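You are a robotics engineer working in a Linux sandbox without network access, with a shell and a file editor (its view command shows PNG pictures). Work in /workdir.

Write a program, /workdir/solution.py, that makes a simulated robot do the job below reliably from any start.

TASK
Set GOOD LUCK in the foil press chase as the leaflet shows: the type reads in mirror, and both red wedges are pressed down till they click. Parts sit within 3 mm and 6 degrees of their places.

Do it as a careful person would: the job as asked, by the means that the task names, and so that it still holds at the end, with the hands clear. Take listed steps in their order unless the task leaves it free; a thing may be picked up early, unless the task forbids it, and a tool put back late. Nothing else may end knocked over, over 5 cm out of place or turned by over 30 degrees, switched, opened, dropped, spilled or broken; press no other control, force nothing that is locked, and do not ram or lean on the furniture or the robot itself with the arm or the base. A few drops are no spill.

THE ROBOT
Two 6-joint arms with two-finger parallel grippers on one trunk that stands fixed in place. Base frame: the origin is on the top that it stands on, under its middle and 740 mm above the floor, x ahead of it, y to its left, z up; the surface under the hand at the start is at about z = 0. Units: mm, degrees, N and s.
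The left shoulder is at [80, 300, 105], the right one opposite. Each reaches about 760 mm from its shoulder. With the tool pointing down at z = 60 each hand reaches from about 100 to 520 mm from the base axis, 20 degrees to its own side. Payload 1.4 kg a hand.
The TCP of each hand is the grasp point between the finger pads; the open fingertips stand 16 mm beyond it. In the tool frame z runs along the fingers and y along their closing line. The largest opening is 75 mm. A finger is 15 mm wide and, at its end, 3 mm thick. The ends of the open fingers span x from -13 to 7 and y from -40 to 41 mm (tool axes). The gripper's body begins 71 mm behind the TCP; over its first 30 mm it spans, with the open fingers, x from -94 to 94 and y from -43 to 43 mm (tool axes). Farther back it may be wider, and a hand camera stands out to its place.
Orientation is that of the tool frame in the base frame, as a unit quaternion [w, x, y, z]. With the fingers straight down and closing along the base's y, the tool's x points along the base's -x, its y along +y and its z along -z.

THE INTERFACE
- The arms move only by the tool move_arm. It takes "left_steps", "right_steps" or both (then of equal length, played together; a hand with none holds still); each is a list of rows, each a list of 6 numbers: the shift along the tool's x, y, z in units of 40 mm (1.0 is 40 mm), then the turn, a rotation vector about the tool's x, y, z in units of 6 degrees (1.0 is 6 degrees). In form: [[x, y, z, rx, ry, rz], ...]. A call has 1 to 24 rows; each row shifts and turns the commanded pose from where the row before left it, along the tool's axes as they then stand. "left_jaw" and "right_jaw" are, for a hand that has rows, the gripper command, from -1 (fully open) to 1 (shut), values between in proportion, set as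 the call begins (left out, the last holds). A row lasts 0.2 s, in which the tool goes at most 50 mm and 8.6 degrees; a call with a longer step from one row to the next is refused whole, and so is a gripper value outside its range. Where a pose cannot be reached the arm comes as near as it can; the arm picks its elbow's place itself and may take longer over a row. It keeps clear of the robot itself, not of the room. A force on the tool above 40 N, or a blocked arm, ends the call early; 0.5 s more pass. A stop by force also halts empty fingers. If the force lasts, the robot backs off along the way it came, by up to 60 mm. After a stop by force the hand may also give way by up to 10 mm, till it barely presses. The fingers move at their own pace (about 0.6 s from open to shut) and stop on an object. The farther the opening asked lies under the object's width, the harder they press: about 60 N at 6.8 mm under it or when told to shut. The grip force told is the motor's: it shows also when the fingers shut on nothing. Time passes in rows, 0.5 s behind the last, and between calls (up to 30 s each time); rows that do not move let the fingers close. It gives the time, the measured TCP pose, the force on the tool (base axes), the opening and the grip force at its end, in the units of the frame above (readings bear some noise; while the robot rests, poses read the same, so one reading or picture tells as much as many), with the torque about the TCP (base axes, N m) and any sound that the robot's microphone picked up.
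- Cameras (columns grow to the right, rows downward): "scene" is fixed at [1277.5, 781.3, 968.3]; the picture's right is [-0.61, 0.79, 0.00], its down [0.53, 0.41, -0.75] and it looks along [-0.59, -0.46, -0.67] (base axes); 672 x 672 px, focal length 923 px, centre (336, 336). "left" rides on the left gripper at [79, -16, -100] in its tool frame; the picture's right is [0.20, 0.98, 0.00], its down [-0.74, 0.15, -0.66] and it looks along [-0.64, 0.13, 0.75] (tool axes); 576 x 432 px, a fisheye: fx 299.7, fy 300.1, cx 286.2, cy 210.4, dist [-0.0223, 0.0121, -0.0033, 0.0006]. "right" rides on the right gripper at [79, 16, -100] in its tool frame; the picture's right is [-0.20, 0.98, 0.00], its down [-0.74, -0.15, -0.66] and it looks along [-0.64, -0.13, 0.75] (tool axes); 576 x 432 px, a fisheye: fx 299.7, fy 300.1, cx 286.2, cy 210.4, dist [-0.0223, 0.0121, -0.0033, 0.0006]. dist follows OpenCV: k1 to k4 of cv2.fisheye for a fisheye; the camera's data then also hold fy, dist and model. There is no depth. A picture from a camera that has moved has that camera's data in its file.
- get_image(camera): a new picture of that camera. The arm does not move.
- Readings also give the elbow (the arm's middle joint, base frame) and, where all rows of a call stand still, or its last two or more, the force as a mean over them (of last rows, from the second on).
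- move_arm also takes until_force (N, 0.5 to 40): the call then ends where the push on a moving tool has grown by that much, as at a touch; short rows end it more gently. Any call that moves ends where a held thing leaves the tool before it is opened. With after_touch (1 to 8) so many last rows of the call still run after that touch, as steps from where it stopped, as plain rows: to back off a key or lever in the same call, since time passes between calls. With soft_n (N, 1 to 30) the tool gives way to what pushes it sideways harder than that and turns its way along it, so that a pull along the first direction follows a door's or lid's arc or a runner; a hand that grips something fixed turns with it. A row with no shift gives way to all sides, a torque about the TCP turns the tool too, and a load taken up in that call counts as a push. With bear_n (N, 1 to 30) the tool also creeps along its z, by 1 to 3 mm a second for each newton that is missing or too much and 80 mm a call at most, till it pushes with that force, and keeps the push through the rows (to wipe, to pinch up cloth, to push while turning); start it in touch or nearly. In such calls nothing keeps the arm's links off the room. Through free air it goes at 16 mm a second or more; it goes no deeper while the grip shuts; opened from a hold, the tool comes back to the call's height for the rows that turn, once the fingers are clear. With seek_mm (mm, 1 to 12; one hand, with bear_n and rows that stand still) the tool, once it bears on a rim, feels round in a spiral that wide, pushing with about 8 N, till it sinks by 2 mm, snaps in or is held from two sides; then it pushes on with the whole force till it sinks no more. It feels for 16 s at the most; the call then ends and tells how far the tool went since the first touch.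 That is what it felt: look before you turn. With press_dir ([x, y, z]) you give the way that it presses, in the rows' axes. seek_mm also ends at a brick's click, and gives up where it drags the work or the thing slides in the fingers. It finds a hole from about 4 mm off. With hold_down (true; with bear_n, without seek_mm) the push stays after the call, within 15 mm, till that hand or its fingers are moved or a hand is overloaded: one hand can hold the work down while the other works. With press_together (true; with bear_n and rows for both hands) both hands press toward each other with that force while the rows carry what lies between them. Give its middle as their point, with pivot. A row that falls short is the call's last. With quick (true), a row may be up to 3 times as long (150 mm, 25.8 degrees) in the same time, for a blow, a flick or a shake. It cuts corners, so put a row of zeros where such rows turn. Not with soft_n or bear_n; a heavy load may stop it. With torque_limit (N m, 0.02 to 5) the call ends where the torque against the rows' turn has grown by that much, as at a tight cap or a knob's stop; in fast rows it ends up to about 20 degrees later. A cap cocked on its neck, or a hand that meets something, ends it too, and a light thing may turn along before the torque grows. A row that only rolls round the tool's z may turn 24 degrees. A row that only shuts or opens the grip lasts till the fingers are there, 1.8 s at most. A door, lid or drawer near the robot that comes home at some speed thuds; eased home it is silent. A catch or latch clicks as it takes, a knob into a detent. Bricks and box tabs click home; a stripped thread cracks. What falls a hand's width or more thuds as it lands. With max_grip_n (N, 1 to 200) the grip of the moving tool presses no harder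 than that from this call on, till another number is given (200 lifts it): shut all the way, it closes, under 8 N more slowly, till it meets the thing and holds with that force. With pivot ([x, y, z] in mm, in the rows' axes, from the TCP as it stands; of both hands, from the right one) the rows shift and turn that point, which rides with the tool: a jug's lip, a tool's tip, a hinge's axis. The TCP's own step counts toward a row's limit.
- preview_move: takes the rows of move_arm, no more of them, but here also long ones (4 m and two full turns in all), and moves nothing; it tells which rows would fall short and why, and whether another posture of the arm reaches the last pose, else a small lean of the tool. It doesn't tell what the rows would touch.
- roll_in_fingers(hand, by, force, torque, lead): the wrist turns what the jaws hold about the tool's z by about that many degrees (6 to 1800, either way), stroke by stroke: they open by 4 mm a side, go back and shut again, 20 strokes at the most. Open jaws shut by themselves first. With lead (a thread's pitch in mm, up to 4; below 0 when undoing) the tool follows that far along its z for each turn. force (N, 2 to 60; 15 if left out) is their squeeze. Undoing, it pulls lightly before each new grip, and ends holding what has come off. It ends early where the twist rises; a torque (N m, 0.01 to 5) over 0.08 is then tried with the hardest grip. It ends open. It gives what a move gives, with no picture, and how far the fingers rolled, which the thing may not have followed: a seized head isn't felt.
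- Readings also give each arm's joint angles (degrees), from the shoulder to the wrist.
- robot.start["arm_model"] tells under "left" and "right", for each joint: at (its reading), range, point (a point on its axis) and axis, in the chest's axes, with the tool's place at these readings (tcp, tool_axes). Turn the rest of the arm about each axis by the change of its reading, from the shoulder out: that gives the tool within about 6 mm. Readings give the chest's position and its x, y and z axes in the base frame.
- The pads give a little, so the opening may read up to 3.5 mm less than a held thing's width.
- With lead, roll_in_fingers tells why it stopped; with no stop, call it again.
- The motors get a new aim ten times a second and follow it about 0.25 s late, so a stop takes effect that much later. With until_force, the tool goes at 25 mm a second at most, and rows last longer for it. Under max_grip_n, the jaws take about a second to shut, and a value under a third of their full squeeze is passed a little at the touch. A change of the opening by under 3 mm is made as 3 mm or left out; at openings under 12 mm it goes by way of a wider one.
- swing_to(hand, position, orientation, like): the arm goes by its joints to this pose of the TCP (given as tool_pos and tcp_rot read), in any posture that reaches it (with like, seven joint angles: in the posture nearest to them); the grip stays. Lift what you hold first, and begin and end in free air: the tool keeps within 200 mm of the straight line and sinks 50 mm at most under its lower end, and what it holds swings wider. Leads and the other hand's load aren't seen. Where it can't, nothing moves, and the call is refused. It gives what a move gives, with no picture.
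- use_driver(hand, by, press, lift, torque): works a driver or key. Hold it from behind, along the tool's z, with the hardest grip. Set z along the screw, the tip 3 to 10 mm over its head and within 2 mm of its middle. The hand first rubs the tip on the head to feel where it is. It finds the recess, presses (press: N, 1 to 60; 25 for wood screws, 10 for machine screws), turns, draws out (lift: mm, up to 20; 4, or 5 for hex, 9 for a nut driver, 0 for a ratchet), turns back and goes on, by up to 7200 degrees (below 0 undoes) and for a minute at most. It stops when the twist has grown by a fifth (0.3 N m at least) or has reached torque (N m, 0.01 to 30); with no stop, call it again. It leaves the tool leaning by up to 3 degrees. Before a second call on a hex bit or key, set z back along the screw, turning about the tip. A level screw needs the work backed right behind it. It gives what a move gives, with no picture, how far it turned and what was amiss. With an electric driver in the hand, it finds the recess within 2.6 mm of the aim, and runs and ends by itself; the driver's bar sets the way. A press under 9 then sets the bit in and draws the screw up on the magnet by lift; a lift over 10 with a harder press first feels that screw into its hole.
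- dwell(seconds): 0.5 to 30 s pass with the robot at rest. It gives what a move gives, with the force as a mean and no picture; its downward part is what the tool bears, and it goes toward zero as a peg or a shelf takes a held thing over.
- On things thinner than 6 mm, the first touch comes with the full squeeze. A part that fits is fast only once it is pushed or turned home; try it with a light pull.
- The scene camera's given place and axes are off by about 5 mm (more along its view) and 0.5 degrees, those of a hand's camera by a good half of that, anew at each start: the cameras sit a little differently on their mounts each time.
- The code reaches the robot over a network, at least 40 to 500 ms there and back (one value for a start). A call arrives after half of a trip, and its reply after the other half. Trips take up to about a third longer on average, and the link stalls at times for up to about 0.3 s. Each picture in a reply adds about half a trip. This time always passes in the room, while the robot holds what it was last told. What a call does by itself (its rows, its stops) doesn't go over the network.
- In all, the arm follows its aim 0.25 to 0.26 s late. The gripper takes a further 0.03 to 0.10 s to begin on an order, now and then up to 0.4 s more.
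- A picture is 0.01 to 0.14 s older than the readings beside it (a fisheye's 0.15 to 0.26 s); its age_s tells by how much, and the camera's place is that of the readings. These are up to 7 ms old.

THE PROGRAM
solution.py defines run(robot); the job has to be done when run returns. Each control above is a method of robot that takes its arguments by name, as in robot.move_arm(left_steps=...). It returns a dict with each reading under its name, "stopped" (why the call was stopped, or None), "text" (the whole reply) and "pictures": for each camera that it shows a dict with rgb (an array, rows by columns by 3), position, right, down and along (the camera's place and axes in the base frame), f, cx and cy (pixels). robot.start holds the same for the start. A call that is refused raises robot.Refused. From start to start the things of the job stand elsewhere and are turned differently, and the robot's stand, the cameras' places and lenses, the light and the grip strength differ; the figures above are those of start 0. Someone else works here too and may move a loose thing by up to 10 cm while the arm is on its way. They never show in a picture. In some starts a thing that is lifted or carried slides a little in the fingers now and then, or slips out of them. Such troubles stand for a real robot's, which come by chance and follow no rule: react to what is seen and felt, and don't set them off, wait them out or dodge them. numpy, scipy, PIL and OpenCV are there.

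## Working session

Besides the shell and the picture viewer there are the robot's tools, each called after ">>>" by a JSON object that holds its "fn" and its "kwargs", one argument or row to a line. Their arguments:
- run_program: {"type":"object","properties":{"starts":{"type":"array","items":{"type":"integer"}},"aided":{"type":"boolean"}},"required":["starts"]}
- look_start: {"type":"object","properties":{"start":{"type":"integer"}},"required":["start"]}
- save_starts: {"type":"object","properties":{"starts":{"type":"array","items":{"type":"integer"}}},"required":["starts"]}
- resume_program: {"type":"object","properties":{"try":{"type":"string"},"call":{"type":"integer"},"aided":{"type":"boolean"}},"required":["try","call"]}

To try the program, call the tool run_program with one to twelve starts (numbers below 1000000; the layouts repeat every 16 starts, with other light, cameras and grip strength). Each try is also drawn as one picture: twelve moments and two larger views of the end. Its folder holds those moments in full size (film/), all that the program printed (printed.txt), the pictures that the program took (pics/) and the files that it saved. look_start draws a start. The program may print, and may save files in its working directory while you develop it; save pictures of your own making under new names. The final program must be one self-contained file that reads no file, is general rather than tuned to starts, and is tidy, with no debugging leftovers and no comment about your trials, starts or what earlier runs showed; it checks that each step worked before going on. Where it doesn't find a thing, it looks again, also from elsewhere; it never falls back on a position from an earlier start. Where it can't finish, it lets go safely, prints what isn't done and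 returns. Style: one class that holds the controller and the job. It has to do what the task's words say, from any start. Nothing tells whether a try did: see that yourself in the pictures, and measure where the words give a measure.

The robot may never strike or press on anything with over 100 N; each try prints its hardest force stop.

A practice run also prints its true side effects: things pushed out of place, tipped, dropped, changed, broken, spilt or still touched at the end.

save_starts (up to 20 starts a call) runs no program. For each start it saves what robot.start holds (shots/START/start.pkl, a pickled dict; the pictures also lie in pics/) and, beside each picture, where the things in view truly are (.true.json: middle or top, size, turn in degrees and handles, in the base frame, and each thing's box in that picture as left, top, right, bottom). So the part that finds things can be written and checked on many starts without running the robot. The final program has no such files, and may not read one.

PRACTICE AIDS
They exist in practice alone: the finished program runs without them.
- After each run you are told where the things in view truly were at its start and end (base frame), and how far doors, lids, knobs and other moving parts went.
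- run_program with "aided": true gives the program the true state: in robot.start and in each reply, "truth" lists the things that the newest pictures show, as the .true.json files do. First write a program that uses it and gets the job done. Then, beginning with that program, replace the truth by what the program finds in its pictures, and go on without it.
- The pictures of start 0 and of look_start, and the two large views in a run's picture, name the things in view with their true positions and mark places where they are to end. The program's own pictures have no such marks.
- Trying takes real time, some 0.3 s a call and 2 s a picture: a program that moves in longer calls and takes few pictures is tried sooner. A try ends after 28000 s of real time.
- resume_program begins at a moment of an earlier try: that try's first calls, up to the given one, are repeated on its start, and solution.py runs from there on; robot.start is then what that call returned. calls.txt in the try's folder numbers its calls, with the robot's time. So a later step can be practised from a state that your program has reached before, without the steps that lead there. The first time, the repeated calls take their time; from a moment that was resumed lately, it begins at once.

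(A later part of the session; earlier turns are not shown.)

```bash
cd /workdir && cat src/c_shapes.py
```

```text
# ---------------------------------------------------------------- shapes

# Colour channels; an edge is brighter in its channel on its left.
LIGHT = np.array([1, 1, 1]) / 3
WARM = np.array([0.7, 0, -0.7])
RED = np.array([0.7, -0.7, 0])
NONE = np.zeros(3)

RIM, FLOOR = 16.0, 6.0                   # heights of the chase's top and of its pocket's floor
OUTER, POCKET, NOTCH = (82.5, 54.0), (58.3, 35.0), (64.7, 9.2)       # half sizes
ROW = 22.0                               # a row's distance from the chase's middle
DEPTH = 25.0                             # of every part, across its row
BODY, FACE = 21.8, 23.0                  # heights of a type block's shoulder and of its letter
STROKE = 3.6


def arc(x, y, half_width, half_height, start, end):
    angles = np.radians(np.linspace(start, end, int(abs(end - start) / 15) + 1))
    return list(np.c_[x + half_width * np.cos(angles), y + half_height * np.sin(angles)])


# Each type block's width, and the middle lines of its mirrored letter.
TYPE = {
    "G": (21.7, [arc(0, 0, 7.35, 6.95, 132, -180), [(-9, -0.6), (-0.7, -0.6)]]),
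    "O": (22.6, [arc(0, 0, 7.55, 7, 0, 360)]),
    "D": (20.6, [[(8.8, 7)] + arc(0.4, 0, 7, 7, 90, 270) + [(8.8, -7)], [(7, 8.8), (7, -8.8)]]),
    "L": (19.5, [[(6.1, 8.8), (6.1, -8.8)], [(7.9, -7), (-7.7, -7)]]),
    "U": (22.6, [[(-7.8, 8.8)] + arc(0, -0.85, 7.8, 6.15, 180, 360) + [(7.8, 8.8)]]),
    "C": (21.4, [arc(-0.9, 0, 7.25, 6.95, 136, -136)]),
    "K": (23.8, [[(8.5, 8.8), (8.5, -8.8)], [(8.5, -3), (-7.3, 8.7)], [(2.1, 0.9), (-7.3, -8.7)]]),
    "E": (19.7, [[(6.5, 8.8), (6.5, -8.8)], [(8.3, 7), (-8.1, 7)], [(8.3, 0), (-6.5, 0)], [(8.3, -7), (-8.1, -7)]]),
    "T": (21.7, [[(-8.75, 7), (8.75, 7)], [(0, 8.8), (0, -8.8)]]),
}


def edge(start, end, left, right, outline=NONE, crease=NONE, spacing=2.5, margin=1.2):
    """Samples of an edge. Each row: point, direction, the normals of the faces to its left and
    right, and the channel in which it shows with one of them in sight and with both."""
    start, end = np.array(start, float), np.array(end, float)
    length = np.linalg.norm(end - start)
    count = max(1, round((length - 2 * margin) / spacing))
    way = (end - start) / length
    spots = margin + (np.arange(count) + 0.5) / count * (length - 2 * margin)
    return [(start + spot * way, way, left, right, outline, crease) for spot in spots]


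def ring(corners):
    return zip(corners, list(corners[1:]) + [corners[0]])


def rectangle(left, right, near, far, z):
    return [(left, near, z), (right, near, z), (right, far, z), (left, far, z)]


def decal(corners, channel):
    return [row for start, end in ring(corners) for row in edge(start, end, Z, Z, crease=channel)]


def solid(corners):
    """A convex body: its corners, and the planes that bound it."""
    corners = np.array(corners, float)
    return Record(corners=corners, planes=np.unique(ConvexHull(corners).equations.round(6), axis=0))


def box(left, right, near, far, bottom, top):
    return solid(rectangle(left, right, near, far, bottom) + rectangle(left, right, near, far, top))


def part_shape(profile, depth, outline, crease=NONE, extra=(), **traits):
    """A prism along y, from its anticlockwise profile in x and z."""
    near = np.array([(x, -depth / 2, z) for x, z in profile], float)
    far = near + depth * Y
    sides = [np.cross(Y, unit(end - start)) for start, end in ring(near)]
    rows = list(extra)
    for i, side in enumerate(sides):
        j = (i + 1) % len(sides)
        rows += edge(near[i], near[j], -Y, side, outline, crease)
        rows += edge(far[j], far[i], Y, side, outline, crease)
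        rows += edge(near[i], far[i], side, sides[i - 1], outline, crease)
    size = np.ptp(np.r_[near, far], axis=0)
    return Record(edges=np.array(rows, float), solids=[solid(np.r_[near, far])], size=size,
                  middle=size[2] / 2 * Z, **traits)


def upright(width, height):
    return [(-width / 2, 0), (width / 2, 0), (width / 2, height), (-width / 2, height)]


def stroke_distance(points, strokes):
    """How far points lie from the middle lines of a letter; the lines end square."""
    nearest = np.full(len(points), np.inf)
    for stroke in strokes:
        for start, end in zip(np.array(stroke[:-1]), np.array(stroke[1:])):
            way, length = unit(end - start), np.linalg.norm(end - start)
            along = (points - start) @ way
            across = np.abs((points - start) @ [-way[1], way[0]])
            nearest = np.minimum(nearest, np.where(np.abs(along - length / 2) < length / 2 + 0.3, across, np.inf))
    return nearest


def letter_edges(strokes):
    rows = []
    for stroke in strokes:
        line = [np.r_[point, FACE] for point in stroke]
        for run in (line, line[::-1]):
            for start, end in zip(run, run[1:]):
                out = np.cross(unit(end - start), Z) * STROKE / 2
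                rows += edge(start + out, end + out, Z, Z, crease=LIGHT, spacing=2, margin=0)
            rows += edge(end + out, end - out, Z, Z, crease=LIGHT)
    rows = np.array(rows, float)
    beside = rows[:, 0] + 0.8 * np.cross(rows[:, 1], Z)
    return rows[stroke_distance(beside[:, :2], strokes) > STROKE / 2 + 0.4]


def chase_shape():
    (ox, oy), (px, py), (nx, ny) = OUTER, POCKET, NOTCH
    half = [(px, -py), (px, -ny), (nx, -ny), (nx, ny), (px, ny), (px, py)]
    pocket = [(x, y, RIM) for x, y in half + [(-x, -y) for x, y in half]][::-1]
    rows = decal(rectangle(-35, 35, -50, -38.8, RIM + 0.2), LIGHT)
    for y in (ROW, -ROW):
        rows += decal([(-73.9, y - 6.1, RIM + 0.2), (-62.8, y, RIM + 0.2), (-73.9, y + 6.1, RIM + 0.2)], RED)
    for corners, outline in ((rectangle(-ox, ox, -oy, oy, RIM), RED), (pocket, LIGHT)):
        for start, end in ring(np.array(corners)):
            rows += edge(start, end, Z, np.cross(unit(end - start), Z), outline, LIGHT, spacing=3)
    solids = [box(-ox, ox, -oy, oy, 0, FLOOR)]
    for side in (1, -1):
        solids += [box(-ox, ox, side * py, side * oy, 0, RIM), box(side * nx, side * ox, -oy, oy, 0, RIM),
                   box(side * px, side * ox, ny, oy, 0, RIM), box(side * px, side * ox, -ny, -oy, 0, RIM),
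                   box(side * ox, side * 106, -12, 12, 0, 7)]
    pairs = [((x, y * (oy - 9), RIM), (x, y * (oy + 16), 8), 8 * RED) for x in range(-72, 73, 24) for y in (1, -1)]
    pairs += [((x * (ox - 10), y, RIM), (x * (ox + 16), y, 8), 8 * RED) for y in (-44, -26, 26, 44) for x in (1, -1)]
    pairs += [((x, -44.5, RIM), (x, 44.5, RIM), 2.5 * LIGHT) for x in range(-27, 28, 9)]
    return Record(edges=np.array(rows, float), solids=solids, middle=RIM * Z, kind="chase", pairs=np.array(pairs),
                  grain=(9, 10))


def leaflet_shape():
    """The stand with the leaflet; its frame lies in the middle of the front edge, y to the back."""
    face = turn(X, 60)
    sheet = carry(face, rectangle(-210, 210, 0, 301.5, 0))
    panels = [carry(face, np.c_[corners, np.zeros(4)]) for corners in (
        [(72, 29), (180, 29), (180, 100), (72, 100)], [(-85.5, 48), (20.5, 28.5), (35, 93.5), (-71, 112)],
        [(-191, 187), (-121, 175), (-111.5, 218), (-181, 230)])]
    rows = [row for corners, channel in [(sheet, LIGHT)] + [(panel, -LIGHT) for panel in panels]
            for start, end in ring(corners)
            for row in edge(start, end, face[:3, 2], face[:3, 2], crease=channel, spacing=12, margin=6)]
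    pairs = [(carry(face, (x, 18, 0)), (x, -22, 0), 8 * RED) for x in range(-190, 191, 38)]
    for panel in panels:
        middle = panel.mean(0)
        for out in [(start + end) / 2 - middle for start, end in ring(panel)]:
            pairs += [(middle + out + 14 * unit(out), middle + out - 12 * unit(out), 2.5 * LIGHT)]
    return Record(edges=np.array(rows, float), solids=[solid(np.r_[sheet, rectangle(-210, 210, 0, 195, 0)[2:]])],
                  middle=sheet.mean(0) / 2, kind="leaflet", pairs=np.array(pairs), grain=(12, 5))


# A finger's outline in its own camera: tool x, distance from the pad, tool z.
FINGER = np.array([(6.1, 21.46, -45), (6.07, 7.54, -11.62), (6.02, 2.81, 15.26), (6.02, -0.1, 15.26),
                   (-7.55, -0.1, 15.26), (-49.9, 2.02, -35)])


def fingers_shape(opening):
    rows, solids = [], []
    for side in (1, -1):
        place = lambda points: (np.array(points, float) + [0, opening / 2, 0]) * [1, side, 1]
        line = place(FINGER)[::side]
        for start, end in zip(line, line[1:]):
            rows += edge(start, end, X, X, crease=-LIGHT, margin=min(3, np.linalg.norm(end - start) / 8))
        solids.append(solid(place(list(FINGER[1:5]) + [(6, 1.2, -11.6), (-31, 1.2, -11.6), (-31, 7.5, -11.6),
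                                                       (-7.5, 2.8, TIP)])))
        solids.append(solid(place([FINGER[1], (6, 1.2, -11.6), (-31, 1.2, -11.6), (-31, 7.5, -11.6)]
                                  + [(x, y, z) for x, z in ((7, -46), (7, -60), (-70, -46), (-70, -60))
                                     for y in (2, 23)])))
    solids.append(box(-105, 9, -48, 48, -110, -54))
    return Record(edges=np.array(rows, float), solids=solids, middle=TIP * Z, kind="fingers")


CHASE, LEAFLET = chase_shape(), leaflet_shape()
POLE = [box(-46, 46, -46, 46, 0, 95), box(-160, 28, -28, 28, 0, 600)]
PLATES = [box(24, 96, 199 * side, 401 * side, 0, 4) for side in SIDE.values()]
TURRETS = [box(18, 110, 256 * side, 344 * side, 0, 140) for side in SIDE.values()]
SHAPES = {name: part_shape(upright(width, BODY), DEPTH + 0.3, WARM, extra=letter_edges(strokes), kind="type")
          for name, (width, strokes) in TYPE.items()}
SHAPES["block"] = part_shape(upright(22, BODY), DEPTH, WARM, kind="type")
SHAPES["spacer"] = part_shape(upright(12, 19), DEPTH, LIGHT, kind="spacer")
SHAPES["bar"] = part_shape(upright(129, 10), 18, RED - LIGHT, kind="bar")
SHAPES["wedge"] = part_shape([(-4.4, 0), (4.4, 0), (7, 7), (7, 21), (-7, 21), (-7, 7)], DEPTH, RED, X, kind="wedge")


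def letter_pattern(strokes):
    across, down = np.meshgrid(np.arange(-13, 14) * GRAIN, np.arange(-14, 15) * GRAIN)
    ink = (STROKE / 2 - stroke_distance(np.c_[across.ravel(), down.ravel()], strokes)) / GRAIN + 0.5
    return cv2.GaussianBlur(np.float32(ink.clip(0, 1).reshape(across.shape)), (0, 0), 0.7)


GRAIN = 0.8                              # mm to a pixel of the letters' patterns
PATTERNS = {name: letter_pattern(strokes) for name, (_, strokes) in TYPE.items()}
# The ways in which a part can lie; the first is upright.
FACES = [np.eye(4), turn(Y, 90), turn(Y, -90), turn(X, 90), turn(X, -90), turn(X, 180)]


def lying(shape, face, place):
    """The pose of a thing that lies on the bench on this face, at this x, y and heading."""
    if shape.kind in ("chase", "leaflet"):
        return shift(*place[:2]) @ turn(Z, place[2])
    height = np.abs(FACES[face][2, :3]) @ shape.size / 2
    return shift(*place[:2], height) @ turn(Z, place[2]) @ FACES[face] @ shift(*-shape.middle)


def place_of(shape, pose):
    """The face, and the x, y and heading, that come nearest to a pose."""
    face = int(np.argmax([pose[2, :3] @ turned[2, :3] for turned in FACES]))
    spot = pose[:3, 3] if shape.kind in ("chase", "leaflet") else carry(pose, shape.middle)
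    return face, np.r_[spot[:2], heading((pose @ FACES[face].T)[:, 0])]


PAD = TIP - 4                            # where the pads bear, along the tool's z


LIFT = 38.0                              # the height from which the hand comes down on a part
GAPE, RELEASE = 14.0, 7.0                # how much wider than a part the fingers open, on the bench and in the chase
TWO_WAY = ("O", "bar", "spacer", "wedge")        # parts that may sit either way round


@cache
def list_grasps(name):
    """The ways to hold a part, the best first: the tool's poses in its frame, its width between the
    pads, a cost, and whether the hold serves on each of its faces and for seating it."""
    shape = SHAPES[name]
    pad = np.array([(x, 0, z) for x in np.linspace(-7, 5.5, 6) for z in TIP - np.linspace(0.5, 9.5, 6)])
    height, holds = shape.size[2], []
    for across in (0,) if name == "bar" else (0, 1):
        length, width = shape.size[across], shape.size[1 - across]
        alongs = (0, 20, 40, 58) if name == "bar" else (0, 2.5, 5, 7.5)
        ups = (6.3, 8) if name == "bar" else (height / 2, height - 6, height - 3.5)
        for along, up, flip, lean in product({way * a for a in alongs for way in (1, -1)}, ups, (0, 180),
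                                             range(-180, 180, 5)):
            pose = shift(along, 0, up) @ turn(Z, flip) @ turn(Y, lean) @ DOWN @ shift(z=-PAD)
            x, _, z = carry(pose, pad).T
            bite = np.mean((np.abs(x) < length / 2) & (z > 0) & (z < height))
            if bite > 0.45:
                holds.append((3 * (1 - bite) + 5 * abs(along) / length + across, turn(Z, 90 * across) @ pose, width,
                              not across and abs(lean) <= 25 and abs(along) < 30))
    costs, poses, widths, seating = map(np.array, zip(*sorted(holds, key=lambda hold: hold[0])))
    balls, on_face = hand_balls("left", 40), []
    for face in range(len(FACES)):
        tools = lying(shape, face, (0, 0, 0)) @ poses
        lowest = (tools[:, 2, :3] @ balls[:, :3].T + tools[:, 2, 3:] - balls[:, 3]).min(1)
        on_face.append((lowest > 1.5) & (np.abs(tools[:, 2, 1]) < 0.1))
    # In the row, the fingers must not stand out over the neighbour.
    rim = np.array([(x, 0, TIP - back) for back in np.arange(0, 25, 0.5) for x in (7, -9 - 0.8 * back)])
    x, _, z = np.moveaxis(rim @ poses[:, :3, :3].transpose(0, 2, 1) + poses[:, None, :3, 3], -1, 0)
    allowed = shape.size[0] / 2 + {"type": 0, "wedge": 4}.get(shape.kind, np.inf)
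    seating = [seating & (np.where(z < FACE + 0.5, way * x, 0).max(1) < allowed) for way in (1, -1)]
    return Record(poses=poses, widths=widths, costs=costs, on_face=np.array(on_face), seating=seating)


def skewed(tools, angle):
    """Tool poses turned about the upright through their pads."""
    turned = turn(Z, angle) @ tools
    turned[..., :3, 3] = (tools @ [0, 0, PAD, 1])[..., :3] - PAD * turned[..., :3, 2]
    return turned


def cheapest_chain(costs, goals):
    """The cheapest way from row 0 to a goal row, by turns along a row and a column: (row, column) pairs."""
    rows, columns = np.nonzero(np.isfinite(costs))
    graph = csr_matrix((costs[rows, columns], (rows, len(costs) + columns)), (sum(costs.shape),) * 2)
    before = dijkstra(graph, False, list(goals), True, min_only=True)[1]
    chain = [0]
    while before[chain[-1]] >= 0:
        chain.append(before[chain[-1]])
    return [(min(pair), max(pair) - len(costs)) for pair in zip(chain, chain[1:])]


PARKED = (-12, 225, 150)
BENCH = np.array([(x, y, 12) for x in range(30, 860, 25) for y in range(-575, 576, 25)
                  if np.hypot(x - 60, abs(y) - 300) < 780], float)
VIEWPOINTS = {hand: [tool for tool in (aimed(hand, *stand) for stand in product(
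    range(-30, 91, 15), (220, 300, 380, 460), (90, 130), (-90, -45, 0, 45, 90), (-20, 0, 25)))
    if leeway(solve(hand, tool)) > 9] for hand in SIDE}


def seats():
    """The parts in the leaflet's order, each with its place in the chase."""
    places = [("bar", shift(z=FLOOR))] + [("spacer", shift(POCKET[0] - 6, y, FLOOR)) for y in (ROW, -ROW)]
    for word, y in (("GOOD", ROW), ("LUCK", -ROW)):
        end = POCKET[0] - 12
        for name in word:
            places.append((name, shift(end - TYPE[name][0] / 2, y, FLOOR)))
            end -= TYPE[name][0]
    return places + [("wedge", shift(7.3 - POCKET[0], y, FLOOR)) for y in (ROW, -ROW)]
```

```bash
cd /workdir && cat src/d_vision.py src/d_vision2.py
```

```text
# ---------------------------------------------------------------- pictures


def make_view(picture):
    """A picture with its lens, and the camera's pose as it was read."""
    pose = shift(*picture["position"])
    pose[:3, :3] = Rotation.from_matrix(np.c_[picture["right"], picture["down"], picture["along"]]).as_matrix()
    view = Record(image=picture["rgb"].astype(np.float32), pose=pose, bend=picture.get("dist"), blockers=[],
                  focal=np.array([picture["f"], picture.get("fy", picture["f"])]),
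                  centre=np.array([picture["cx"], picture["cy"]]) - 0.5)
    view.clear = np.zeros(view.image.shape[:2], np.uint8)
    view.clear[2:-2, 2:-2] = 1
    if view.bend is not None:
        rows, columns = np.indices(view.clear.shape)
        view.clear[np.hypot(columns - view.centre[0], rows - view.centre[1]) > 1.02 * view.focal[0]] = 0
    return view


def project(view, points):
    """The pixels of points that are given in the camera's frame."""
    if view.bend is None:
        return points[..., :2] / np.maximum(points[..., 2:], 1) * view.focal + view.centre
    radius = np.hypot(points[..., 0], points[..., 1]) + 1e-9
    angle = np.arctan2(radius, points[..., 2])
    bent = angle * np.polyval(np.r_[view.bend[::-1], 1], np.minimum(angle, 1.5) ** 2)
    return points[..., :2] * (bent / radius)[..., None] * view.focal + view.centre


def sight_lines(view, pixels):
    """The directions, in the camera's frame, in which pixels look."""
    flat = (np.asarray(pixels, float) - view.centre) / view.focal
    if view.bend is None:
        return unit(np.concatenate([flat, np.ones_like(flat[..., :1])], -1))
    bent = angle = np.linalg.norm(flat, axis=-1, keepdims=True)
    for _ in range(4):
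        angle = bent / np.polyval(np.r_[view.bend[::-1], 1], angle ** 2)
    return np.concatenate([unit(flat) * np.sin(angle), np.cos(angle)], -1)


def pixels_of(view, pose, points):
    return project(view, carry(invert(view.pose) @ pose, points))


def ground_point(view, pixel, height):
    way = view.pose[:3, :3] @ sight_lines(view, pixel)
    return view.pose[:3, 3] + way * (height - view.pose[2, 3]) / min(way[2], -1e-3)


def sample(image, pixels, mode=cv2.INTER_CUBIC):
    grid = pixels.reshape(len(pixels), -1, 2).astype(np.float32)
    return cv2.remap(image, grid, None, mode).reshape(pixels.shape[:-1] + image.shape[2:])


def silhouette(view, pose, solids, grow=0):
    """The mask of the pixels that solids cover."""
    mask = np.zeros(view.clear.shape, np.uint8)
    shares = np.linspace(0, 1, 7)[:, None, None, None]
    for body in solids:
        points = (shares * body.corners[:, None] + (1 - shares) * body.corners).reshape(-1, 3)
        points = carry(invert(view.pose) @ pose, points)
        pixels = project(view, points[points[:, 2] > 1]).clip(-3000, 3000)
        if len(pixels) > 2:
            cv2.fillConvexPoly(mask, cv2.convexHull(pixels.round().astype(np.int32)), 1)
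    return cv2.dilate(mask, np.ones((2 * grow + 1,) * 2, np.uint8))


def is_hidden(eye, points, solids, margin):
    """Whether the lines from the eye to the points pass through solids grown by the margin."""
    hidden = np.zeros(len(points), bool)
    for body in solids:
        room = margin - body.planes[:, 3] - body.planes[:, :3] @ eye
        rate = (points - eye) @ body.planes[:, :3].T + 1e-9
        enter = np.where(rate < 0, room / rate, 0).max(1)
        hidden |= np.maximum(enter, 0) < np.minimum(np.where(rate > 0, room / rate, 1).min(1), 1)
    return hidden


def visible_edges(view, shape, pose, others=()):
    """The edge samples that the view shows: points, pixels, normals in the picture, channels."""
    points, ways, left, right, outline, crease = shape.edges.transpose(1, 0, 2)
    eye = carry(invert(pose), view.pose[:3, 3])
    sight = unit(eye - points)
    on_left, on_right = (left * sight).sum(1), (right * sight).sum(1)
    both = np.minimum(on_left, on_right) > 0.1
    single = on_left * on_right < 0
    channels = crease * both[:, None] + outline * (single * np.sign(on_left))[:, None]
    if shape.kind == "spacer":           # its sides mirror the table: only the upper face stands out
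        channels = outline * (1.0 * (left @ pose[2, :3] > 0.7) - (right @ pose[2, :3] > 0.7))[:, None]
    shown = channels.any(1)
    if shape.kind == "chase":
        shown &= ~is_hidden(eye, points, shape.solids, -0.05)
    for other_pose, solids in list(others) + ([] if shape.kind == "fingers" else view.blockers):
        back = invert(other_pose)
        shown &= ~is_hidden(carry(back, view.pose[:3, 3]), carry(back @ pose, points), solids, 0.7)
    pixels = pixels_of(view, pose, points)
    shown &= sample(view.clear, pixels[None], cv2.INTER_NEAREST)[0] > 0
    along = unit(pixels_of(view, pose, points + 0.3 * ways) - pixels)[shown]
    return Record(points=points[shown], pixels=pixels[shown], normals=along[:, ::-1] * [1, -1],
                  channels=channels[shown], either=(both & (shape.kind == "wedge"))[shown],
                  share=shown.sum() / max(1, channels.any(1).sum()))


def contrast(edges, across):
    """How well colour steps (edge, ..., colour) across the edges agree with their channels."""
    step = np.einsum("e...c,ec->e...", across, edges.channels.astype(np.float32))
    step[edges.either] = np.abs(step[edges.either])
    return step


def search(view, shape, poses, radius, others=(), stride=1):
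    """Slides each pose's edges over the picture. Returns (score, pose) pairs, the best first."""
    if not hasattr(view, "slope"):
        smooth = cv2.GaussianBlur(view.image, (0, 0), 1.0)
        view.slope = [cv2.Sobel(smooth, -1, *order) / 4 * view.clear[..., None] for order in ((1, 0), (0, 1))]
    steps = np.arange(-(radius // stride), radius // stride + 1) * stride
    offsets = np.stack(np.meshgrid(steps, steps), -1).reshape(-1, 2)
    found = []
    for pose in poses:
        edges = visible_edges(view, shape, pose, others)
        if len(edges.points) < 8:
            continue
        spots = edges.pixels[:, None] + offsets
        by_x, by_y = (contrast(edges, sample(slope, spots, cv2.INTER_LINEAR)) for slope in view.slope)
        step = by_x * edges.normals[:, :1] + by_y * edges.normals[:, 1:]
        step[edges.either] = np.abs(step[edges.either])
        scores = (step * np.abs(step) / (by_x ** 2 + by_y ** 2 + 25)).sum(0) / (len(step) + 10)
        middle = carry(pose, shape.middle)
        pixel = pixels_of(view, pose, shape.middle) + offsets[scores.argmax()]
        if shape.kind == "fingers" or middle[2] > 14 and shape.kind != "chase" or view.pose[2, 3] < 80:
            eye = view.pose[:3, 3]
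            moved = eye + view.pose[:3, :3] @ sight_lines(view, pixel) * np.linalg.norm(middle - eye)
        else:
            moved = ground_point(view, pixel, middle[2])
        found.append((scores.max(), shift(*moved - middle) @ pose))
    return sorted(found, key=lambda hit: -hit[0])


def find_edges(view, edges, reach):
    """Looks across each edge sample for its step. Returns the offsets and whether there is one."""
    steps = np.arange(-reach - 1, reach + 1.01, 0.5)
    along = edges.normals[:, ::-1] * [-1, 1]
    spots = (edges.pixels[:, None, None] + edges.normals[:, None, None] * steps[:, None, None]
             + along[:, None, None] * np.array([-1.5, -0.5, 0.5, 1.5])[:, None])
    profile = sample(view.image, spots).mean(2)
    rise = contrast(edges, profile[:, 2:] - profile[:, :-2])
    before, here, after = rise[:, :-2], rise[:, 1:-1], rise[:, 2:]
    worth = here * np.exp(-(steps[2:-2] / reach) ** 2) * (here >= np.maximum(before, after))
    best = np.arange(len(rise)), worth.argmax(1)
    fine = (before - after)[best] / (2 * (before - 2 * here + after)[best] - 1e-9)
    offsets = steps[2:-2][best[1]] + 0.5 * fine.clip(-1, 1)
    inside = sample(view.clear, (edges.pixels + edges.normals * offsets[:, None])[None], cv2.INTER_NEAREST)[0] > 0
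    return offsets, (worth.max(1) > 3) & inside


def refine(view, shape, pose, spread, prior=None, axes=np.eye(4), others=(), reaches=(4, 3, 2, 2)):
    """Fits a pose to the picture's edges. It may leave the prior by about `spread`: three shifts
    along the given axes and three turns round them, through the shape's middle."""
    prior = pose if prior is None else prior
    pivot = shift(*carry(prior, shape.middle) - axes[:3, 3]) @ axes
    back = invert(pivot) @ prior
    state = untwist(invert(pivot) @ pose @ invert(back))
    firmness = np.diag(1 / np.square(spread))
    for reach in reaches:
        edges = visible_edges(view, shape, pose, others)
        if len(edges.points) < 8:
            return None
        offsets, seen = find_edges(view, edges, reach)

        def misses(at):
            return ((pixels_of(view, pivot @ twist(at) @ back, edges.points) - edges.pixels)
                    * edges.normals).sum(1) - offsets

        for _ in range(3):
            miss, jacobian = slopes(misses, state)
            weights = seen / (1 + (miss / (reach / 5)) ** 2) / 0.7 ** 2
            normal = jacobian.T @ (jacobian * weights[:, None]) + firmness
            state = state - np.linalg.solve(normal, jacobian.T @ (weights * miss) + firmness @ state)
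        pose = pivot @ twist(state) @ back
    agree = seen & (np.abs(misses(state)) < 0.7)
    return Record(pose=pose, change=state, covariance=np.linalg.inv(normal), quality=agree.mean(),
                  count=agree.sum(), share=edges.share)

def cover_balls(view, balls):
    """Takes what the balls hide out of the view."""
    points = carry(invert(view.pose), balls[:, :3])
    for point, radius in zip(points, balls[:, 3]):
        if point[2] > 0 and np.linalg.norm(point) > radius:
            size = np.linalg.norm(project(view, point + radius * unit(np.cross(point, X))) - project(view, point))
            cv2.circle(view.clear, project(view, point).clip(-3000, 3000).astype(int), int(1.1 * size) + 2, 0, -1)


def tints(view):
    return np.log(cv2.GaussianBlur(view.image, (0, 0), 0.8) + 12)


def find_fixture(view, shape):
    """Looks all over the bench for the chase or the leaflet. Returns the best fit, if it is good."""
    step, yaw_step = shape.grain
    places = np.stack(np.meshgrid(np.arange(120, 760, step), np.arange(-480, 480, step), 0), -1).reshape(-1, 3)
    image, guesses = np.dstack([tints(view), view.clear]).astype(np.float32), []
    for yaw in range(0, 360, yaw_step):
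        points = places[:, None] + carry(turn(Z, yaw), shape.pairs[:, :2].reshape(-1, 3))
        colours = sample(image, pixels_of(view, np.eye(4), points), cv2.INTER_NEAREST)
        first, second = colours[:, ::2], colours[:, 1::2]
        agree = ((first - second)[..., :3] * shape.pairs[:, 2]).sum(-1).clip(-1, 1)
        scores = (agree * first[..., 3] * second[..., 3]).mean(1)
        guesses.append((scores.max(), shift(*places[scores.argmax()]) @ turn(Z, yaw)))
    poses = [pose @ turn(Z, share * yaw_step) for _, pose in sorted(guesses, key=lambda guess: -guess[0])[:6]
             for share in (-0.6, -0.4, -0.2, 0, 0.2, 0.4, 0.6)]
    fits = [refine(view, shape, pose, (20, 20, 12, 1, 1, 5), reaches=(6, 4, 3, 2))
            for _, pose in search(view, shape, poses, 20, stride=2)[:4]]
    best = max(filter(None, fits), key=lambda fit: fit.count, default=None)
    return best if best and best.quality > 0.35 and best.count > 35 else None


def in_range(view, points):
    """Whether parts at these points would be near enough, and seen steeply enough, to be told."""
    return np.linalg.norm(points - view.pose[:3, 3], axis=-1) < min(380, 2.3 * (view.pose[2, 3] - 12))


def find_spots(view, covers):
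    """Patches on the bench with the colour of a part, as (kind, point) pairs."""
    step = 2.5
    ground = np.stack(np.meshgrid(*(view.pose[:2, 3:] + np.arange(-380, 380, step)), 12), -1)[:, :, 0]
    pixels = pixels_of(view, np.eye(4), ground)
    clear = view.clear.copy()
    for pose, solids in view.blockers + covers:
        clear &= 1 - silhouette(view, pose, solids, 3)
    shown = (sample(clear, pixels, cv2.INTER_NEAREST) > 0) & (np.linalg.norm(ground - view.pose[:3, 3], axis=-1) < 460)
    if shown.sum() < 500:
        return []
    tint = sample(tints(view), pixels, cv2.INTER_LINEAR) @ np.c_[RED / 0.7, WARM / 0.7, LIGHT]
    bench = np.median(tint[shown & (tint[..., 0] <= np.percentile(tint[shown, 0], 60))], axis=0)
    tint = np.where(shown[..., None], tint - bench, 0)
    around = (cv2.medianBlur((128 + 100 * tint).clip(0, 255).astype(np.uint8), 35) - 128.0) / 100
    red, warm, light = np.moveaxis(tint - around, -1, 0)
    wedge = red > 0.65
    brass = (warm > 0.5) & (cv2.dilate(wedge.astype(np.uint8), np.ones((5, 5))) == 0)
    grey = (red > 0.06) & (cv2.dilate((wedge | brass).astype(np.uint8), np.ones((7, 7))) == 0)
    spots = []
    for kind, mask, size, fill in (("wedge", wedge, 9, 0.3), ("type", brass, 11, 0.4),
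                                   ("spacer", grey & (light > 0.2), 9, 0.2), ("bar", grey & (light < -0.3), 41, 0.09)):
        share = cv2.GaussianBlur(cv2.blur(np.float32(mask & shown), (size, size)), (0, 0), size / 6)
        peaks = (share == cv2.dilate(share, np.ones((size + 2, size + 2)))) & (share > fill)
        for point in ground[peaks & (around[..., 0] < 0.12) & in_range(view, ground)]:
            if all(np.linalg.norm(point - other) > step * size for name, other in spots if name == kind):
                spots.append((kind, point))
    return spots


def match_letters(view, pose, slack):
    """Compares the face of a block at about this pose with every letter: (score, name, pose), the best first."""
    half = np.array(PATTERNS["O"].shape[::-1]) // 2 + round(slack / GRAIN)
    points = np.stack(np.meshgrid(*[np.arange(-n, n + 1) * GRAIN for n in half], FACE), -1)[:, :, 0]
    patch = sample(view.image, pixels_of(view, pose, points), cv2.INTER_LINEAR)[..., :2].mean(-1)
    found = []
    for name, pattern in PATTERNS.items():
        _, score, _, spot = cv2.minMaxLoc(cv2.matchTemplate(patch, pattern, cv2.TM_CCOEFF_NORMED))
        found.append((score, name, pose @ shift(*(np.array(spot) - round(slack / GRAIN)) * GRAIN)))
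    return sorted(found, key=lambda hit: -hit[0])


def pixel_size(view, point):
    return np.linalg.norm(point - view.pose[:3, 3]) / view.focal[0]


def best_fit(view, shape, poses, slack, spread, others, prior=None, tries=3, axes=np.eye(4)):
    """Searches within `slack` mm of the poses, and fits the most promising ones. None if none fits."""
    radius = int(np.clip(slack / pixel_size(view, carry(poses[0], shape.middle)), 2, 70))
    fits = []
    for _, pose in search(view, shape, poses, radius, others, stride=1 + (radius > 14))[:tries]:
        fit = refine(view, shape, pose, spread, prior, axes, others,
                     reaches=(7, 5, 3, 2, 2) if radius > 30 else (3, 2, 2))
        if fit:
            fit.score = max([score for score, _ in search(view, shape, [fit.pose], 0, others)], default=0)
            fits.append(fit)
    fit = max(fits, key=lambda fit: fit.score + fit.quality, default=None)
    return fit if fit and fit.quality > 0.5 and fit.score > 0.45 else None


def reads_as(view, name, pose):
    """Whether the block at this pose bears this letter, this way up."""
    turned = [match_letters(view, pose @ turn(Z, angle), 1.6) for angle in ((0,) if name == "O" else (0, 90, 180, 270))]
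    score, best, _ = turned[0][0]
    return best == name and score > 0.6 and score >= max(hits[0][0] for hits in turned)


def recognise(view, kind, point, spread, others):
    """Finds out what lies at a spot. Returns its name and its fit, or None."""
    if kind != "type":
        shape = SHAPES[kind]
        ways = {"bar": [(0, 180, 3)], "spacer": [(0, 180, 12), (1, 180, 12), (3, 180, 12)],
                "wedge": [(0, 180, 12), (1, 360, 12), (3, 360, 12), (5, 180, 12)]}[kind]
        poses = [lying(shape, face, np.r_[point[:2], yaw]) for face, span, step in ways for yaw in range(0, span, step)]
        fit = best_fit(view, shape, poses, 28 if kind == "bar" else 12, spread, others, tries=6)
        return fit and (kind, fit)
    hits = sorted((match_letters(view, shift(*point[:2]) @ turn(Z, yaw), 9)[0] for yaw in range(0, 360, 10)),
                  key=lambda hit: -hit[0])
    for name in dict.fromkeys(name for score, name, _ in hits[:6] if score > 0.5):
        pose = next(pose for _, other, pose in hits if other == name)
        poses = [pose @ turn(Z, yaw) for yaw in (range(0, 180, 6) if name == "O" else range(-12, 13, 6))]
        fit = best_fit(view, SHAPES[name], poses, 2.5, spread, others, tries=6 if name == "O" else 2)
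        if fit and reads_as(view, name, fit.pose):
            return name, fit
    return None
```

```bash
cd /workdir && cat src/e_state.py src/f_motion.py
```

```text
class TypeSetter:
    """Keeps a map of the bench, works the arms and sets the type."""

    def __init__(self, robot):
        self.robot, self.reply = robot, robot.start
        self.command = {hand: self.reading(hand) for hand in SIDE}
        self.joints = {hand: solve(hand, self.command[hand]) for hand in SIDE}
        self.pictured = dict(self.joints)
        self.mount = dict(MOUNT)
        self.jaw = {hand: self.reply[hand + "_opening"] for hand in SIDE}
        self.held = {hand: None for hand in SIDE}
        self.chase = self.leaflet = None
        self.parts, self.views, self.sounds = [], {}, []
        self.outlook, self.scanned, self.working = {}, np.zeros(len(BENCH), bool), None
        self.random = np.random.default_rng(0)
        # One Kalman filter holds the errors of the arms and of the scene camera, and the things' places.
        self.state, self.covariance = np.zeros(0), np.zeros((0, 0))
        self.slots = {hand: self.add_states(ERROR_MEANS, ERROR_SIZES) for hand in SIDE}
        self.slots["scene"] = self.add_states(np.zeros(6), [5, 5, 12, 0.5, 0.5, 0.5])
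        for hand in SIDE:
            self.learn(lambda errors: true_frames(hand, self.joints[hand], errors)[3, :3, 3], self.slots[hand],
                       self.command[hand][:3, 3], 5 ** 2 * np.eye(3))

    # ------------------------------------------------------------ the map

    def add_states(self, values, sizes):
        slots = len(self.state) + np.arange(len(values))
        self.state = np.r_[self.state, values]
        self.covariance = np.pad(self.covariance, (0, len(values)))
        self.covariance[slots, slots] = np.square(sizes)
        return slots

    def learn(self, predict, slots, measured, noise, limit=np.inf):
        """Takes in a measurement, unless it surprises by more than the limit."""
        state, across = self.state, self.covariance[:, slots]
        for _ in range(3):
            value, jacobian = slopes(predict, state[slots])
            news = measured - value + jacobian @ (state - self.state)[slots]
            weight = np.linalg.inv(jacobian @ across[slots] @ jacobian.T + noise)
            state = self.state + across @ jacobian.T @ weight @ news
        if news @ weight @ news > limit:
            return False
        self.state = state
        self.covariance = self.covariance - across @ jacobian.T @ weight @ jacobian @ across.T
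        return True

    def loosen(self, hand):
        """The joints' play is known the less, the farther they have turned since the last picture."""
        slots = self.slots[hand][PLAY]
        kept = np.exp(-np.abs(self.joints[hand] - self.pictured[hand]) / 6 - 0.03)
        self.state[slots] *= kept
        self.covariance[slots] *= kept[:, None]
        self.covariance[:, slots] *= kept
        self.covariance[slots, slots] += (1 - kept ** 2) * ERROR_SIZES[PLAY] ** 2
        self.pictured[hand] = self.joints[hand]

    def errors(self, hand):
        return self.state[self.slots[hand]]

    def reading(self, hand):
        w, x, y, z = self.reply[hand + "_tcp_rot"]
        pose = shift(*self.reply[hand + "_tool_pos"])
        pose[:3, :3] = Rotation.from_quat([x, y, z, w]).as_matrix()
        return pose

    def tool(self, hand):
        """Where the tool truly is."""
        return true_frames(hand, self.joints[hand], self.errors(hand))[3]

    def new_thing(self, name, shape, pose):
        thing = Record(name=name, shape=shape, slots=self.add_states(np.zeros(3), np.zeros(3)), seen=None, seat=None)
        self.lay(thing, pose)
        return thing

    def lay(self, thing, pose, doubt=100.0):
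        """Notes that a thing lies on the bench at about this pose."""
        thing.where = "bench"
        thing.face, self.state[thing.slots] = place_of(thing.shape, pose)
        self.covariance[thing.slots] = self.covariance[:, thing.slots] = 0
        self.covariance[thing.slots, thing.slots] = doubt ** 2

    def pose_of(self, thing):
        if thing.where == "bench":
            return lying(thing.shape, thing.face, self.state[thing.slots])
        return (self.pose_of(self.chase) if thing.where == "chase" else self.tool(thing.where)) @ thing.local

    def middle_of(self, thing):
        return carry(self.pose_of(thing), thing.shape.middle)

    # ------------------------------------------------------------ looking

    def camera_pose(self, view, errors):
        if view.camera == "scene":
            return view.read @ twist(errors)
        return true_frames(view.camera, view.joints, errors)[3] @ self.mount[view.camera]

    def take_view(self, camera, picture=None):
        view = self.views[camera] = make_view(picture or self.robot.get_image(camera=camera)["pictures"][camera])
        view.camera, view.read = camera, view.pose
        if camera in SIDE:
            view.joints = self.joints[camera] = solve(camera, view.read @ invert(MOUNT[camera]))
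            view.fingers = fingers_shape(self.reply[camera + "_opening"])
            self.loosen(camera)
        self.aim(view)
        for hand in SIDE:
            if hand != camera:
                frames = true_frames(hand, self.joints[hand], self.errors(hand))
                cover_balls(view, arm_balls(frames, hand_balls(hand, self.jaw[hand])))
        return view

    def aim(self, view):
        """Gives a view the camera's pose as it is now known, and what stands in its way."""
        view.pose = self.camera_pose(view, self.state[self.slots[view.camera]])
        view.blockers = [(np.eye(4), POLE[:1] + TURRETS)]
        if view.camera in SIDE:
            view.blockers.append((view.pose @ invert(self.mount[view.camera]), view.fingers.solids))

    def neighbours(self, thing, point):
        things = self.parts + [self.chase, self.leaflet]
        return [(self.pose_of(other), other.shape.solids) for other in things if other and other is not thing
                and (other.shape.kind == "leaflet" or np.linalg.norm((self.middle_of(other) - point)[:2]) < 200)]

    def find_fingers(self, view):
        """Finds how the camera sits on the gripper, from the outline of the fingers."""
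        hand = view.camera
        tool = view.pose @ invert(MOUNT[hand])
        poses = [shift(*depth * view.pose[:3, 2]) @ tool for depth in range(-9, 10, 3)]
        fit = best_fit(view, view.fingers, poses, 9, (3, 3, 4, 0.25, 0.25, 0.25), (), tool)
        if fit and fit.quality > 0.7:
            self.mount[hand] = invert(fit.pose) @ view.pose
            self.aim(view)
            self.outlook[hand] = cv2.erode(view.clear & 1 - silhouette(view, fit.pose, view.fingers.solids),
                                           np.ones((31, 31)), borderValue=0)

    def note(self, view, thing, fit, limit=np.inf):
        """Learns from where a view shows a thing on the bench."""
        seen_from, middle = view.pose, carry(fit.pose, thing.shape.middle)
        sight = np.r_[middle - view.pose[:3, 3], 0, 0, 0]
        range_error, sizes = {"chase": (0.001, [0.1] * 3 + [0.08] * 3), "leaflet": (0.01, [2] * 3 + [0.7] * 3),
                              "bar": (0.03, [0.7] * 3 + [3, 3, 0.5])}.get(thing.shape.kind, (0.015, [0.4] * 3 + [3, 3, 1]))
        noise = fit.covariance + np.diag(np.square(sizes)) + range_error ** 2 * np.outer(sight, sight)

        def miss(values):
            pose = seen_from @ invert(self.camera_pose(view, values[:-3])) @ lying(thing.shape, thing.face, values[-3:])
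            return untwist(about(-middle, pose @ invert(fit.pose)))

        taken = self.learn(miss, np.r_[self.slots[view.camera], thing.slots], np.zeros(6), noise, limit)
        self.aim(view)
        return taken

    def doubt(self, view, thing):
        """How far a thing may show from where it is expected: three shifts and three turns."""
        slots = np.r_[self.slots[view.camera], thing.slots]
        middle, back = self.middle_of(thing), invert(self.pose_of(thing))

        def miss(values):
            pose = view.pose @ invert(self.camera_pose(view, values[:-3])) @ lying(thing.shape, thing.face, values[-3:])
            return untwist(about(-middle, pose @ back))

        jacobian = slopes(miss, self.state[slots])[1]
        return np.sqrt(np.diag(jacobian @ self.covariance[np.ix_(slots, slots)] @ jacobian.T))

    def track(self, view, thing, sought=False):
        """Looks for a thing where it was. A part that is plainly gone is struck off the map."""
        pose, shape, middle = self.pose_of(thing), thing.shape, self.middle_of(thing)
        others = self.neighbours(thing, middle)
        edges = visible_edges(view, shape, pose, others)
        is_part = shape.kind not in ("chase", "leaflet")
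        if edges.share < (0.6 if is_part and not sought else 0.25) or (is_part and not sought and not in_range(view, middle)):
            return
        doubt = self.doubt(view, thing)
        turns = np.arange(-1, 1.01, 0.25) * 2.5 * doubt[5] if doubt[5] > 1 else [0]
        poses = [about(middle, turn(Z, angle)) @ pose for angle in turns]
        fit = thing.name != "block" and best_fit(view, shape, poses, 3 * doubt[:3].max() + 3,
                                                 2 * doubt + [2, 2, 2, 0.5, 0.5, 3], others, pose)
        plain = edges.share > 0.9 and in_range(view, middle)
        if fit and (shape.kind != "type" or not plain or reads_as(view, thing.name, fit.pose)):
            thing.seen = view
            if not self.note(view, thing, fit, 30 if is_part else 80) and is_part:
                self.lay(thing, fit.pose)
                self.note(view, thing, fit)
        elif is_part and plain:
            self.forget(thing)

    def discover(self, view):
        """Adds the parts that a view shows and the map lacks."""
        covers = [(self.pose_of(thing), thing.shape.solids) for thing in [self.chase, self.leaflet] + self.parts
                  if thing and (thing.where != "bench" or thing.seen is view or thing.shape.kind in ("chase", "leaflet"))]
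        for kind, point in find_spots(view, covers + [(np.eye(4), PLATES)]):
            near = [part for part in self.parts if part.where == "bench" and part.shape.kind == kind
                    and np.linalg.norm(self.middle_of(part) - point) < (75 if kind == "bar" else 20)]
            if any(part.seen is view for part in near):
                continue
            others = self.neighbours(near[0] if near else None, point)
            found = recognise(view, kind, point, (10, 10, 5, 1, 1, 10), others)
            if found and found[1].share > 0.8:
                name, fit = found
                self.parts = [part for part in self.parts if all(part is not old for old in near)]
                self.parts.append(self.new_thing(name, SHAPES[name], fit.pose))
                self.parts[-1].seen = view
                self.note(view, self.parts[-1], fit)
            elif kind in ("type", "wedge") and not near:
                self.parts.append(self.new_thing("block", SHAPES["block"], shift(*point[:2])))
                self.lay(self.parts[-1], shift(*point[:2]), 5)

    def find_held(self, view):
        """Measures how a held part sits between the fingers."""
        part, tool = self.held[view.camera], view.pose @ invert(self.mount[view.camera])
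        poses = [tool @ about(PAD * Z, turn(Y, angle)) @ part.local for angle in range(-12, 13, 4)]
        fit = best_fit(view, part.shape, poses, 4, (3, 0.5, 1.5, 0.5, 4, 0.5), (), tool @ part.grip, axes=tool)
        if fit:
            part.local, part.seen = invert(tool) @ fit.pose, view

    def find_seated(self, view, part):
        """Measures how a part sits in the chase."""
        chase, pose = self.pose_of(self.chase), self.pose_of(part)
        others = self.neighbours(part, pose[:3, 3])
        if visible_edges(view, part.shape, pose, others).share > 0.3 and in_range(view, pose[:3, 3]):
            fit = best_fit(view, part.shape, [pose], 4, (3, 1, 1, 1, 1, 2), others, pose, axes=chase)
            if fit:
                part.local, part.seen = invert(chase) @ fit.pose, view

    def look(self, hand, thorough=True, sought=None):
        """Takes a picture with a hand's camera and brings the map up to date."""
        view = self.take_view(hand)
        if self.held[hand]:
            self.find_held(view)
        self.track(view, self.chase)
        if sought:
            self.track(view, sought, True)
        if thorough:
            if self.leaflet:
                self.track(view, self.leaflet)
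            for part in sorted(self.parts, key=lambda part: np.linalg.norm(self.middle_of(part) - view.pose[:3, 3])):
                if part.where == "bench" and part is not sought:
                    self.track(view, part)
                elif part.where == "chase" and self.chase.seen is view:
                    self.find_seated(view, part)
            self.discover(view)
            self.scanned |= self.shown(hand, self.tool(hand)) > 0.3
        return view

    # ------------------------------------------------------------ moving

    def take_reply(self, reply):
        self.reply = reply
        self.joints = {hand: solve(hand, self.reading(hand)) for hand in SIDE}
        self.sounds.append(str(reply.get("sound")))

    def send(self, hand, poses, step=40.0, rest=1, **options):
        """Leads the commanded pose through these poses, given as they read. Tells why it stopped, if it did."""
        path = [self.command[hand]]
        for pose in poses:
            start, whole = path[-1], untwist(invert(path[-1]) @ pose)
            count = int(max(np.linalg.norm(whole[:3]) / step, np.linalg.norm(whole[3:]) / min(8, step / 2))) + 1
            path += [start @ twist(whole * (i + 1) / count) for i in range(count)]
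        path += [path[-1]] * rest
        for first in range(0, len(path) - 1, 24):
            piece = path[first:first + 25]
            rows = [(untwist(invert(a) @ b) / [40, 40, 40, 6, 6, 6]).tolist() for a, b in zip(piece, piece[1:])]
            self.take_reply(self.robot.move_arm(**{hand + "_steps": rows}, **options))
            self.command[hand] = piece[-1]
            if self.reply["stopped"]:
                self.command[hand] = self.reading(hand)
                return self.reply["stopped"]
        return None

    def set_jaw(self, hand, opening):
        self.send(hand, [], rest=1, **{hand + "_jaw": float(1 - 2 * opening / WIDEST)})
        self.jaw[hand] = self.reply[hand + "_opening"]

    def read_as(self, hand, pose):
        """What the tool reads when it is truly at this pose."""
        joints = joints_to_read(hand, pose, self.errors(hand))
        if leeway(joints) < -1:
            raise RuntimeError("out of reach")
        return arm_frames(hand, joints)[3]

    def room(self, hand, without=None, parked=False):
        """What an arm has to keep clear of, each with its margin."""
        other = "left" if hand == "right" else "right"
        joints = joints_to_read(other, aimed(other, *PARKED), self.errors(other)) if parked else self.joints[other]
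        balls = arm_balls(true_frames(other, joints, self.errors(other)), hand_balls(other, WIDEST)[:25])
        sideways = [self.middle_of(part)[1] for part in self.parts if part.name != "block"] + [0]
        walls = [(0, 0, 1, -1.5), (1, 0, 0, 110), (0, -1, 0, max(480, max(sideways) + 170)),
                 (0, 1, 0, max(480, 170 - min(sideways)))]
        planes = [np.tile(wall, (8, 1)) for wall in walls]
        groups = [(np.eye(4), POLE + TURRETS, 12), (np.eye(4), PLATES, 0)]
        for thing in self.parts + [self.chase, self.leaflet]:
            if thing and thing is not without and thing.where not in SIDE:
                margin = {"chase": 0.8, "leaflet": 12}.get(thing.shape.kind, 2.5 if thing.where == "bench" else 0.6)
                groups.append((self.pose_of(thing), thing.shape.solids, margin))
        for pose, solids, margin in groups:
            planes += [np.resize(body.planes, (8, 4)) @ invert(pose) - [0, 0, 0, margin] for body in solids]
        return Record(planes=np.array(planes), balls=balls + [0, 0, 0, 20])

    def clearance_at(self, hand, joints, tool_balls, room):
        return clearance(arm_balls(true_frames(hand, joints, self.errors(hand)), tool_balls)[1:], room)

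    def sweep(self, hand, start, goal):
        """Joint angles from start to goal, a row apart, along which the tool's height changes evenly."""
        ends = [arm_frames(hand, joints)[3] for joints in (start, goal)]
        length, angle = gap(*ends)
        count = int(max(length / 30, angle / 7, np.abs(goal - start).max() / 7)) + 1
        path = []
        for share in np.linspace(0, 1, count + 1)[1:]:
            joints = start + share * (goal - start)
            pose = arm_frames(hand, joints)[3]
            pose[2, 3] = (1 - share) * ends[0][2, 3] + share * ends[1][2, 3]
            path.append(solve(hand, pose) if leeway(solve(hand, pose)) > 2 else joints)
        return path

    def find_path(self, hand, goal):
        """A free way from here to a pose, as joint angles."""
        balls, room, errors = hand_balls(hand, max(self.jaw[hand], 25)), self.room(hand), self.errors(hand)
        if self.held[hand]:
            corners = self.held[hand].shape.solids[0].corners
            points = np.unique([a + share * (b - a) for a in corners for b in corners[:2] for share in (0, 0.3, 0.7)], axis=0)
            balls = np.r_[balls, carry_balls(self.held[hand].local, np.c_[points, np.zeros(len(points))])]
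        here = self.tool(hand)
        stops = [here, goal] + [above(pose, height) for pose in (here, goal) for height in (20, 50)]
        swings = [self.joints[hand][0], solve(hand, goal)[0]]
        stops += [aimed(hand, self.random.uniform(min(swings) - 20, max(swings) + 20), *self.random.uniform(
            (170, 80, -110, -20), (400, 170, 110, 20))) for _ in range(70)]
        nodes = joints_to_read(hand, np.array(stops), errors)
        nodes[0] = self.joints[hand]
        if leeway(nodes[1]) < 0:
            raise RuntimeError("out of reach")
        spare = [self.clearance_at(hand, joints, balls, room) if i < 2 or leeway(joints) > 3 else -1
                 for i, joints in enumerate(nodes)]
        kept = [i for i in range(len(nodes)) if i < 2 or spare[i] > 8]
        lengths = np.linalg.norm((nodes[kept, None] - nodes[kept]) * [1.5, 1.5, 1.2, 1, 1, 0.6], axis=-1) + 3
        legs = {}
        for _ in range(400):
            total, before = dijkstra(lengths, indices=1, return_predecessors=True)
            if not np.isfinite(total[0]):
                break
            chain = [0]
            while chain[-1] != 1:
                chain.append(before[chain[-1]])
            for a, b in zip(chain, chain[1:]):
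                if (a, b) not in legs:
                    legs[a, b] = self.sweep(hand, nodes[kept[a]], nodes[kept[b]])
                    wanted = [min(7, spare[kept[a]] - 1)] + [7] * len(legs[a, b])
                    if any(self.clearance_at(hand, joints, balls, room) < least
                           for joints, least in zip(legs[a, b][:-1], wanted)):
                        lengths[a, b] = lengths[b, a] = 0
                        break
            else:
                return [joints for leg in zip(chain, chain[1:]) for joints in legs[leg]]
        raise RuntimeError("no free way")

    def travel(self, hand, goal, opening=None):
        """Takes a hand through free air to a pose; the other one is parked first."""
        self.park("left" if hand == "right" else "right")
        self.working = hand
        self.drive(hand, goal, opening)

    def park(self, hand):
        if gap(self.tool(hand), aimed(hand, *PARKED))[0] > 40:
            self.drive(hand, aimed(hand, *PARKED))

    def drive(self, hand, goal, opening=None):
        poses = [arm_frames(hand, joints)[3] for joints in self.find_path(hand, goal)]
        stopped = self.send(hand, poses, 48, rest=2)
        length, angle = gap(self.reading(hand), poses[-1])
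        if stopped or length > 8 or angle > 3:
            self.command[hand] = self.reading(hand)
            raise RuntimeError(stopped or "the arm fell short")
        if opening and abs(opening - self.jaw[hand]) > 2:
            self.set_jaw(hand, opening)
```

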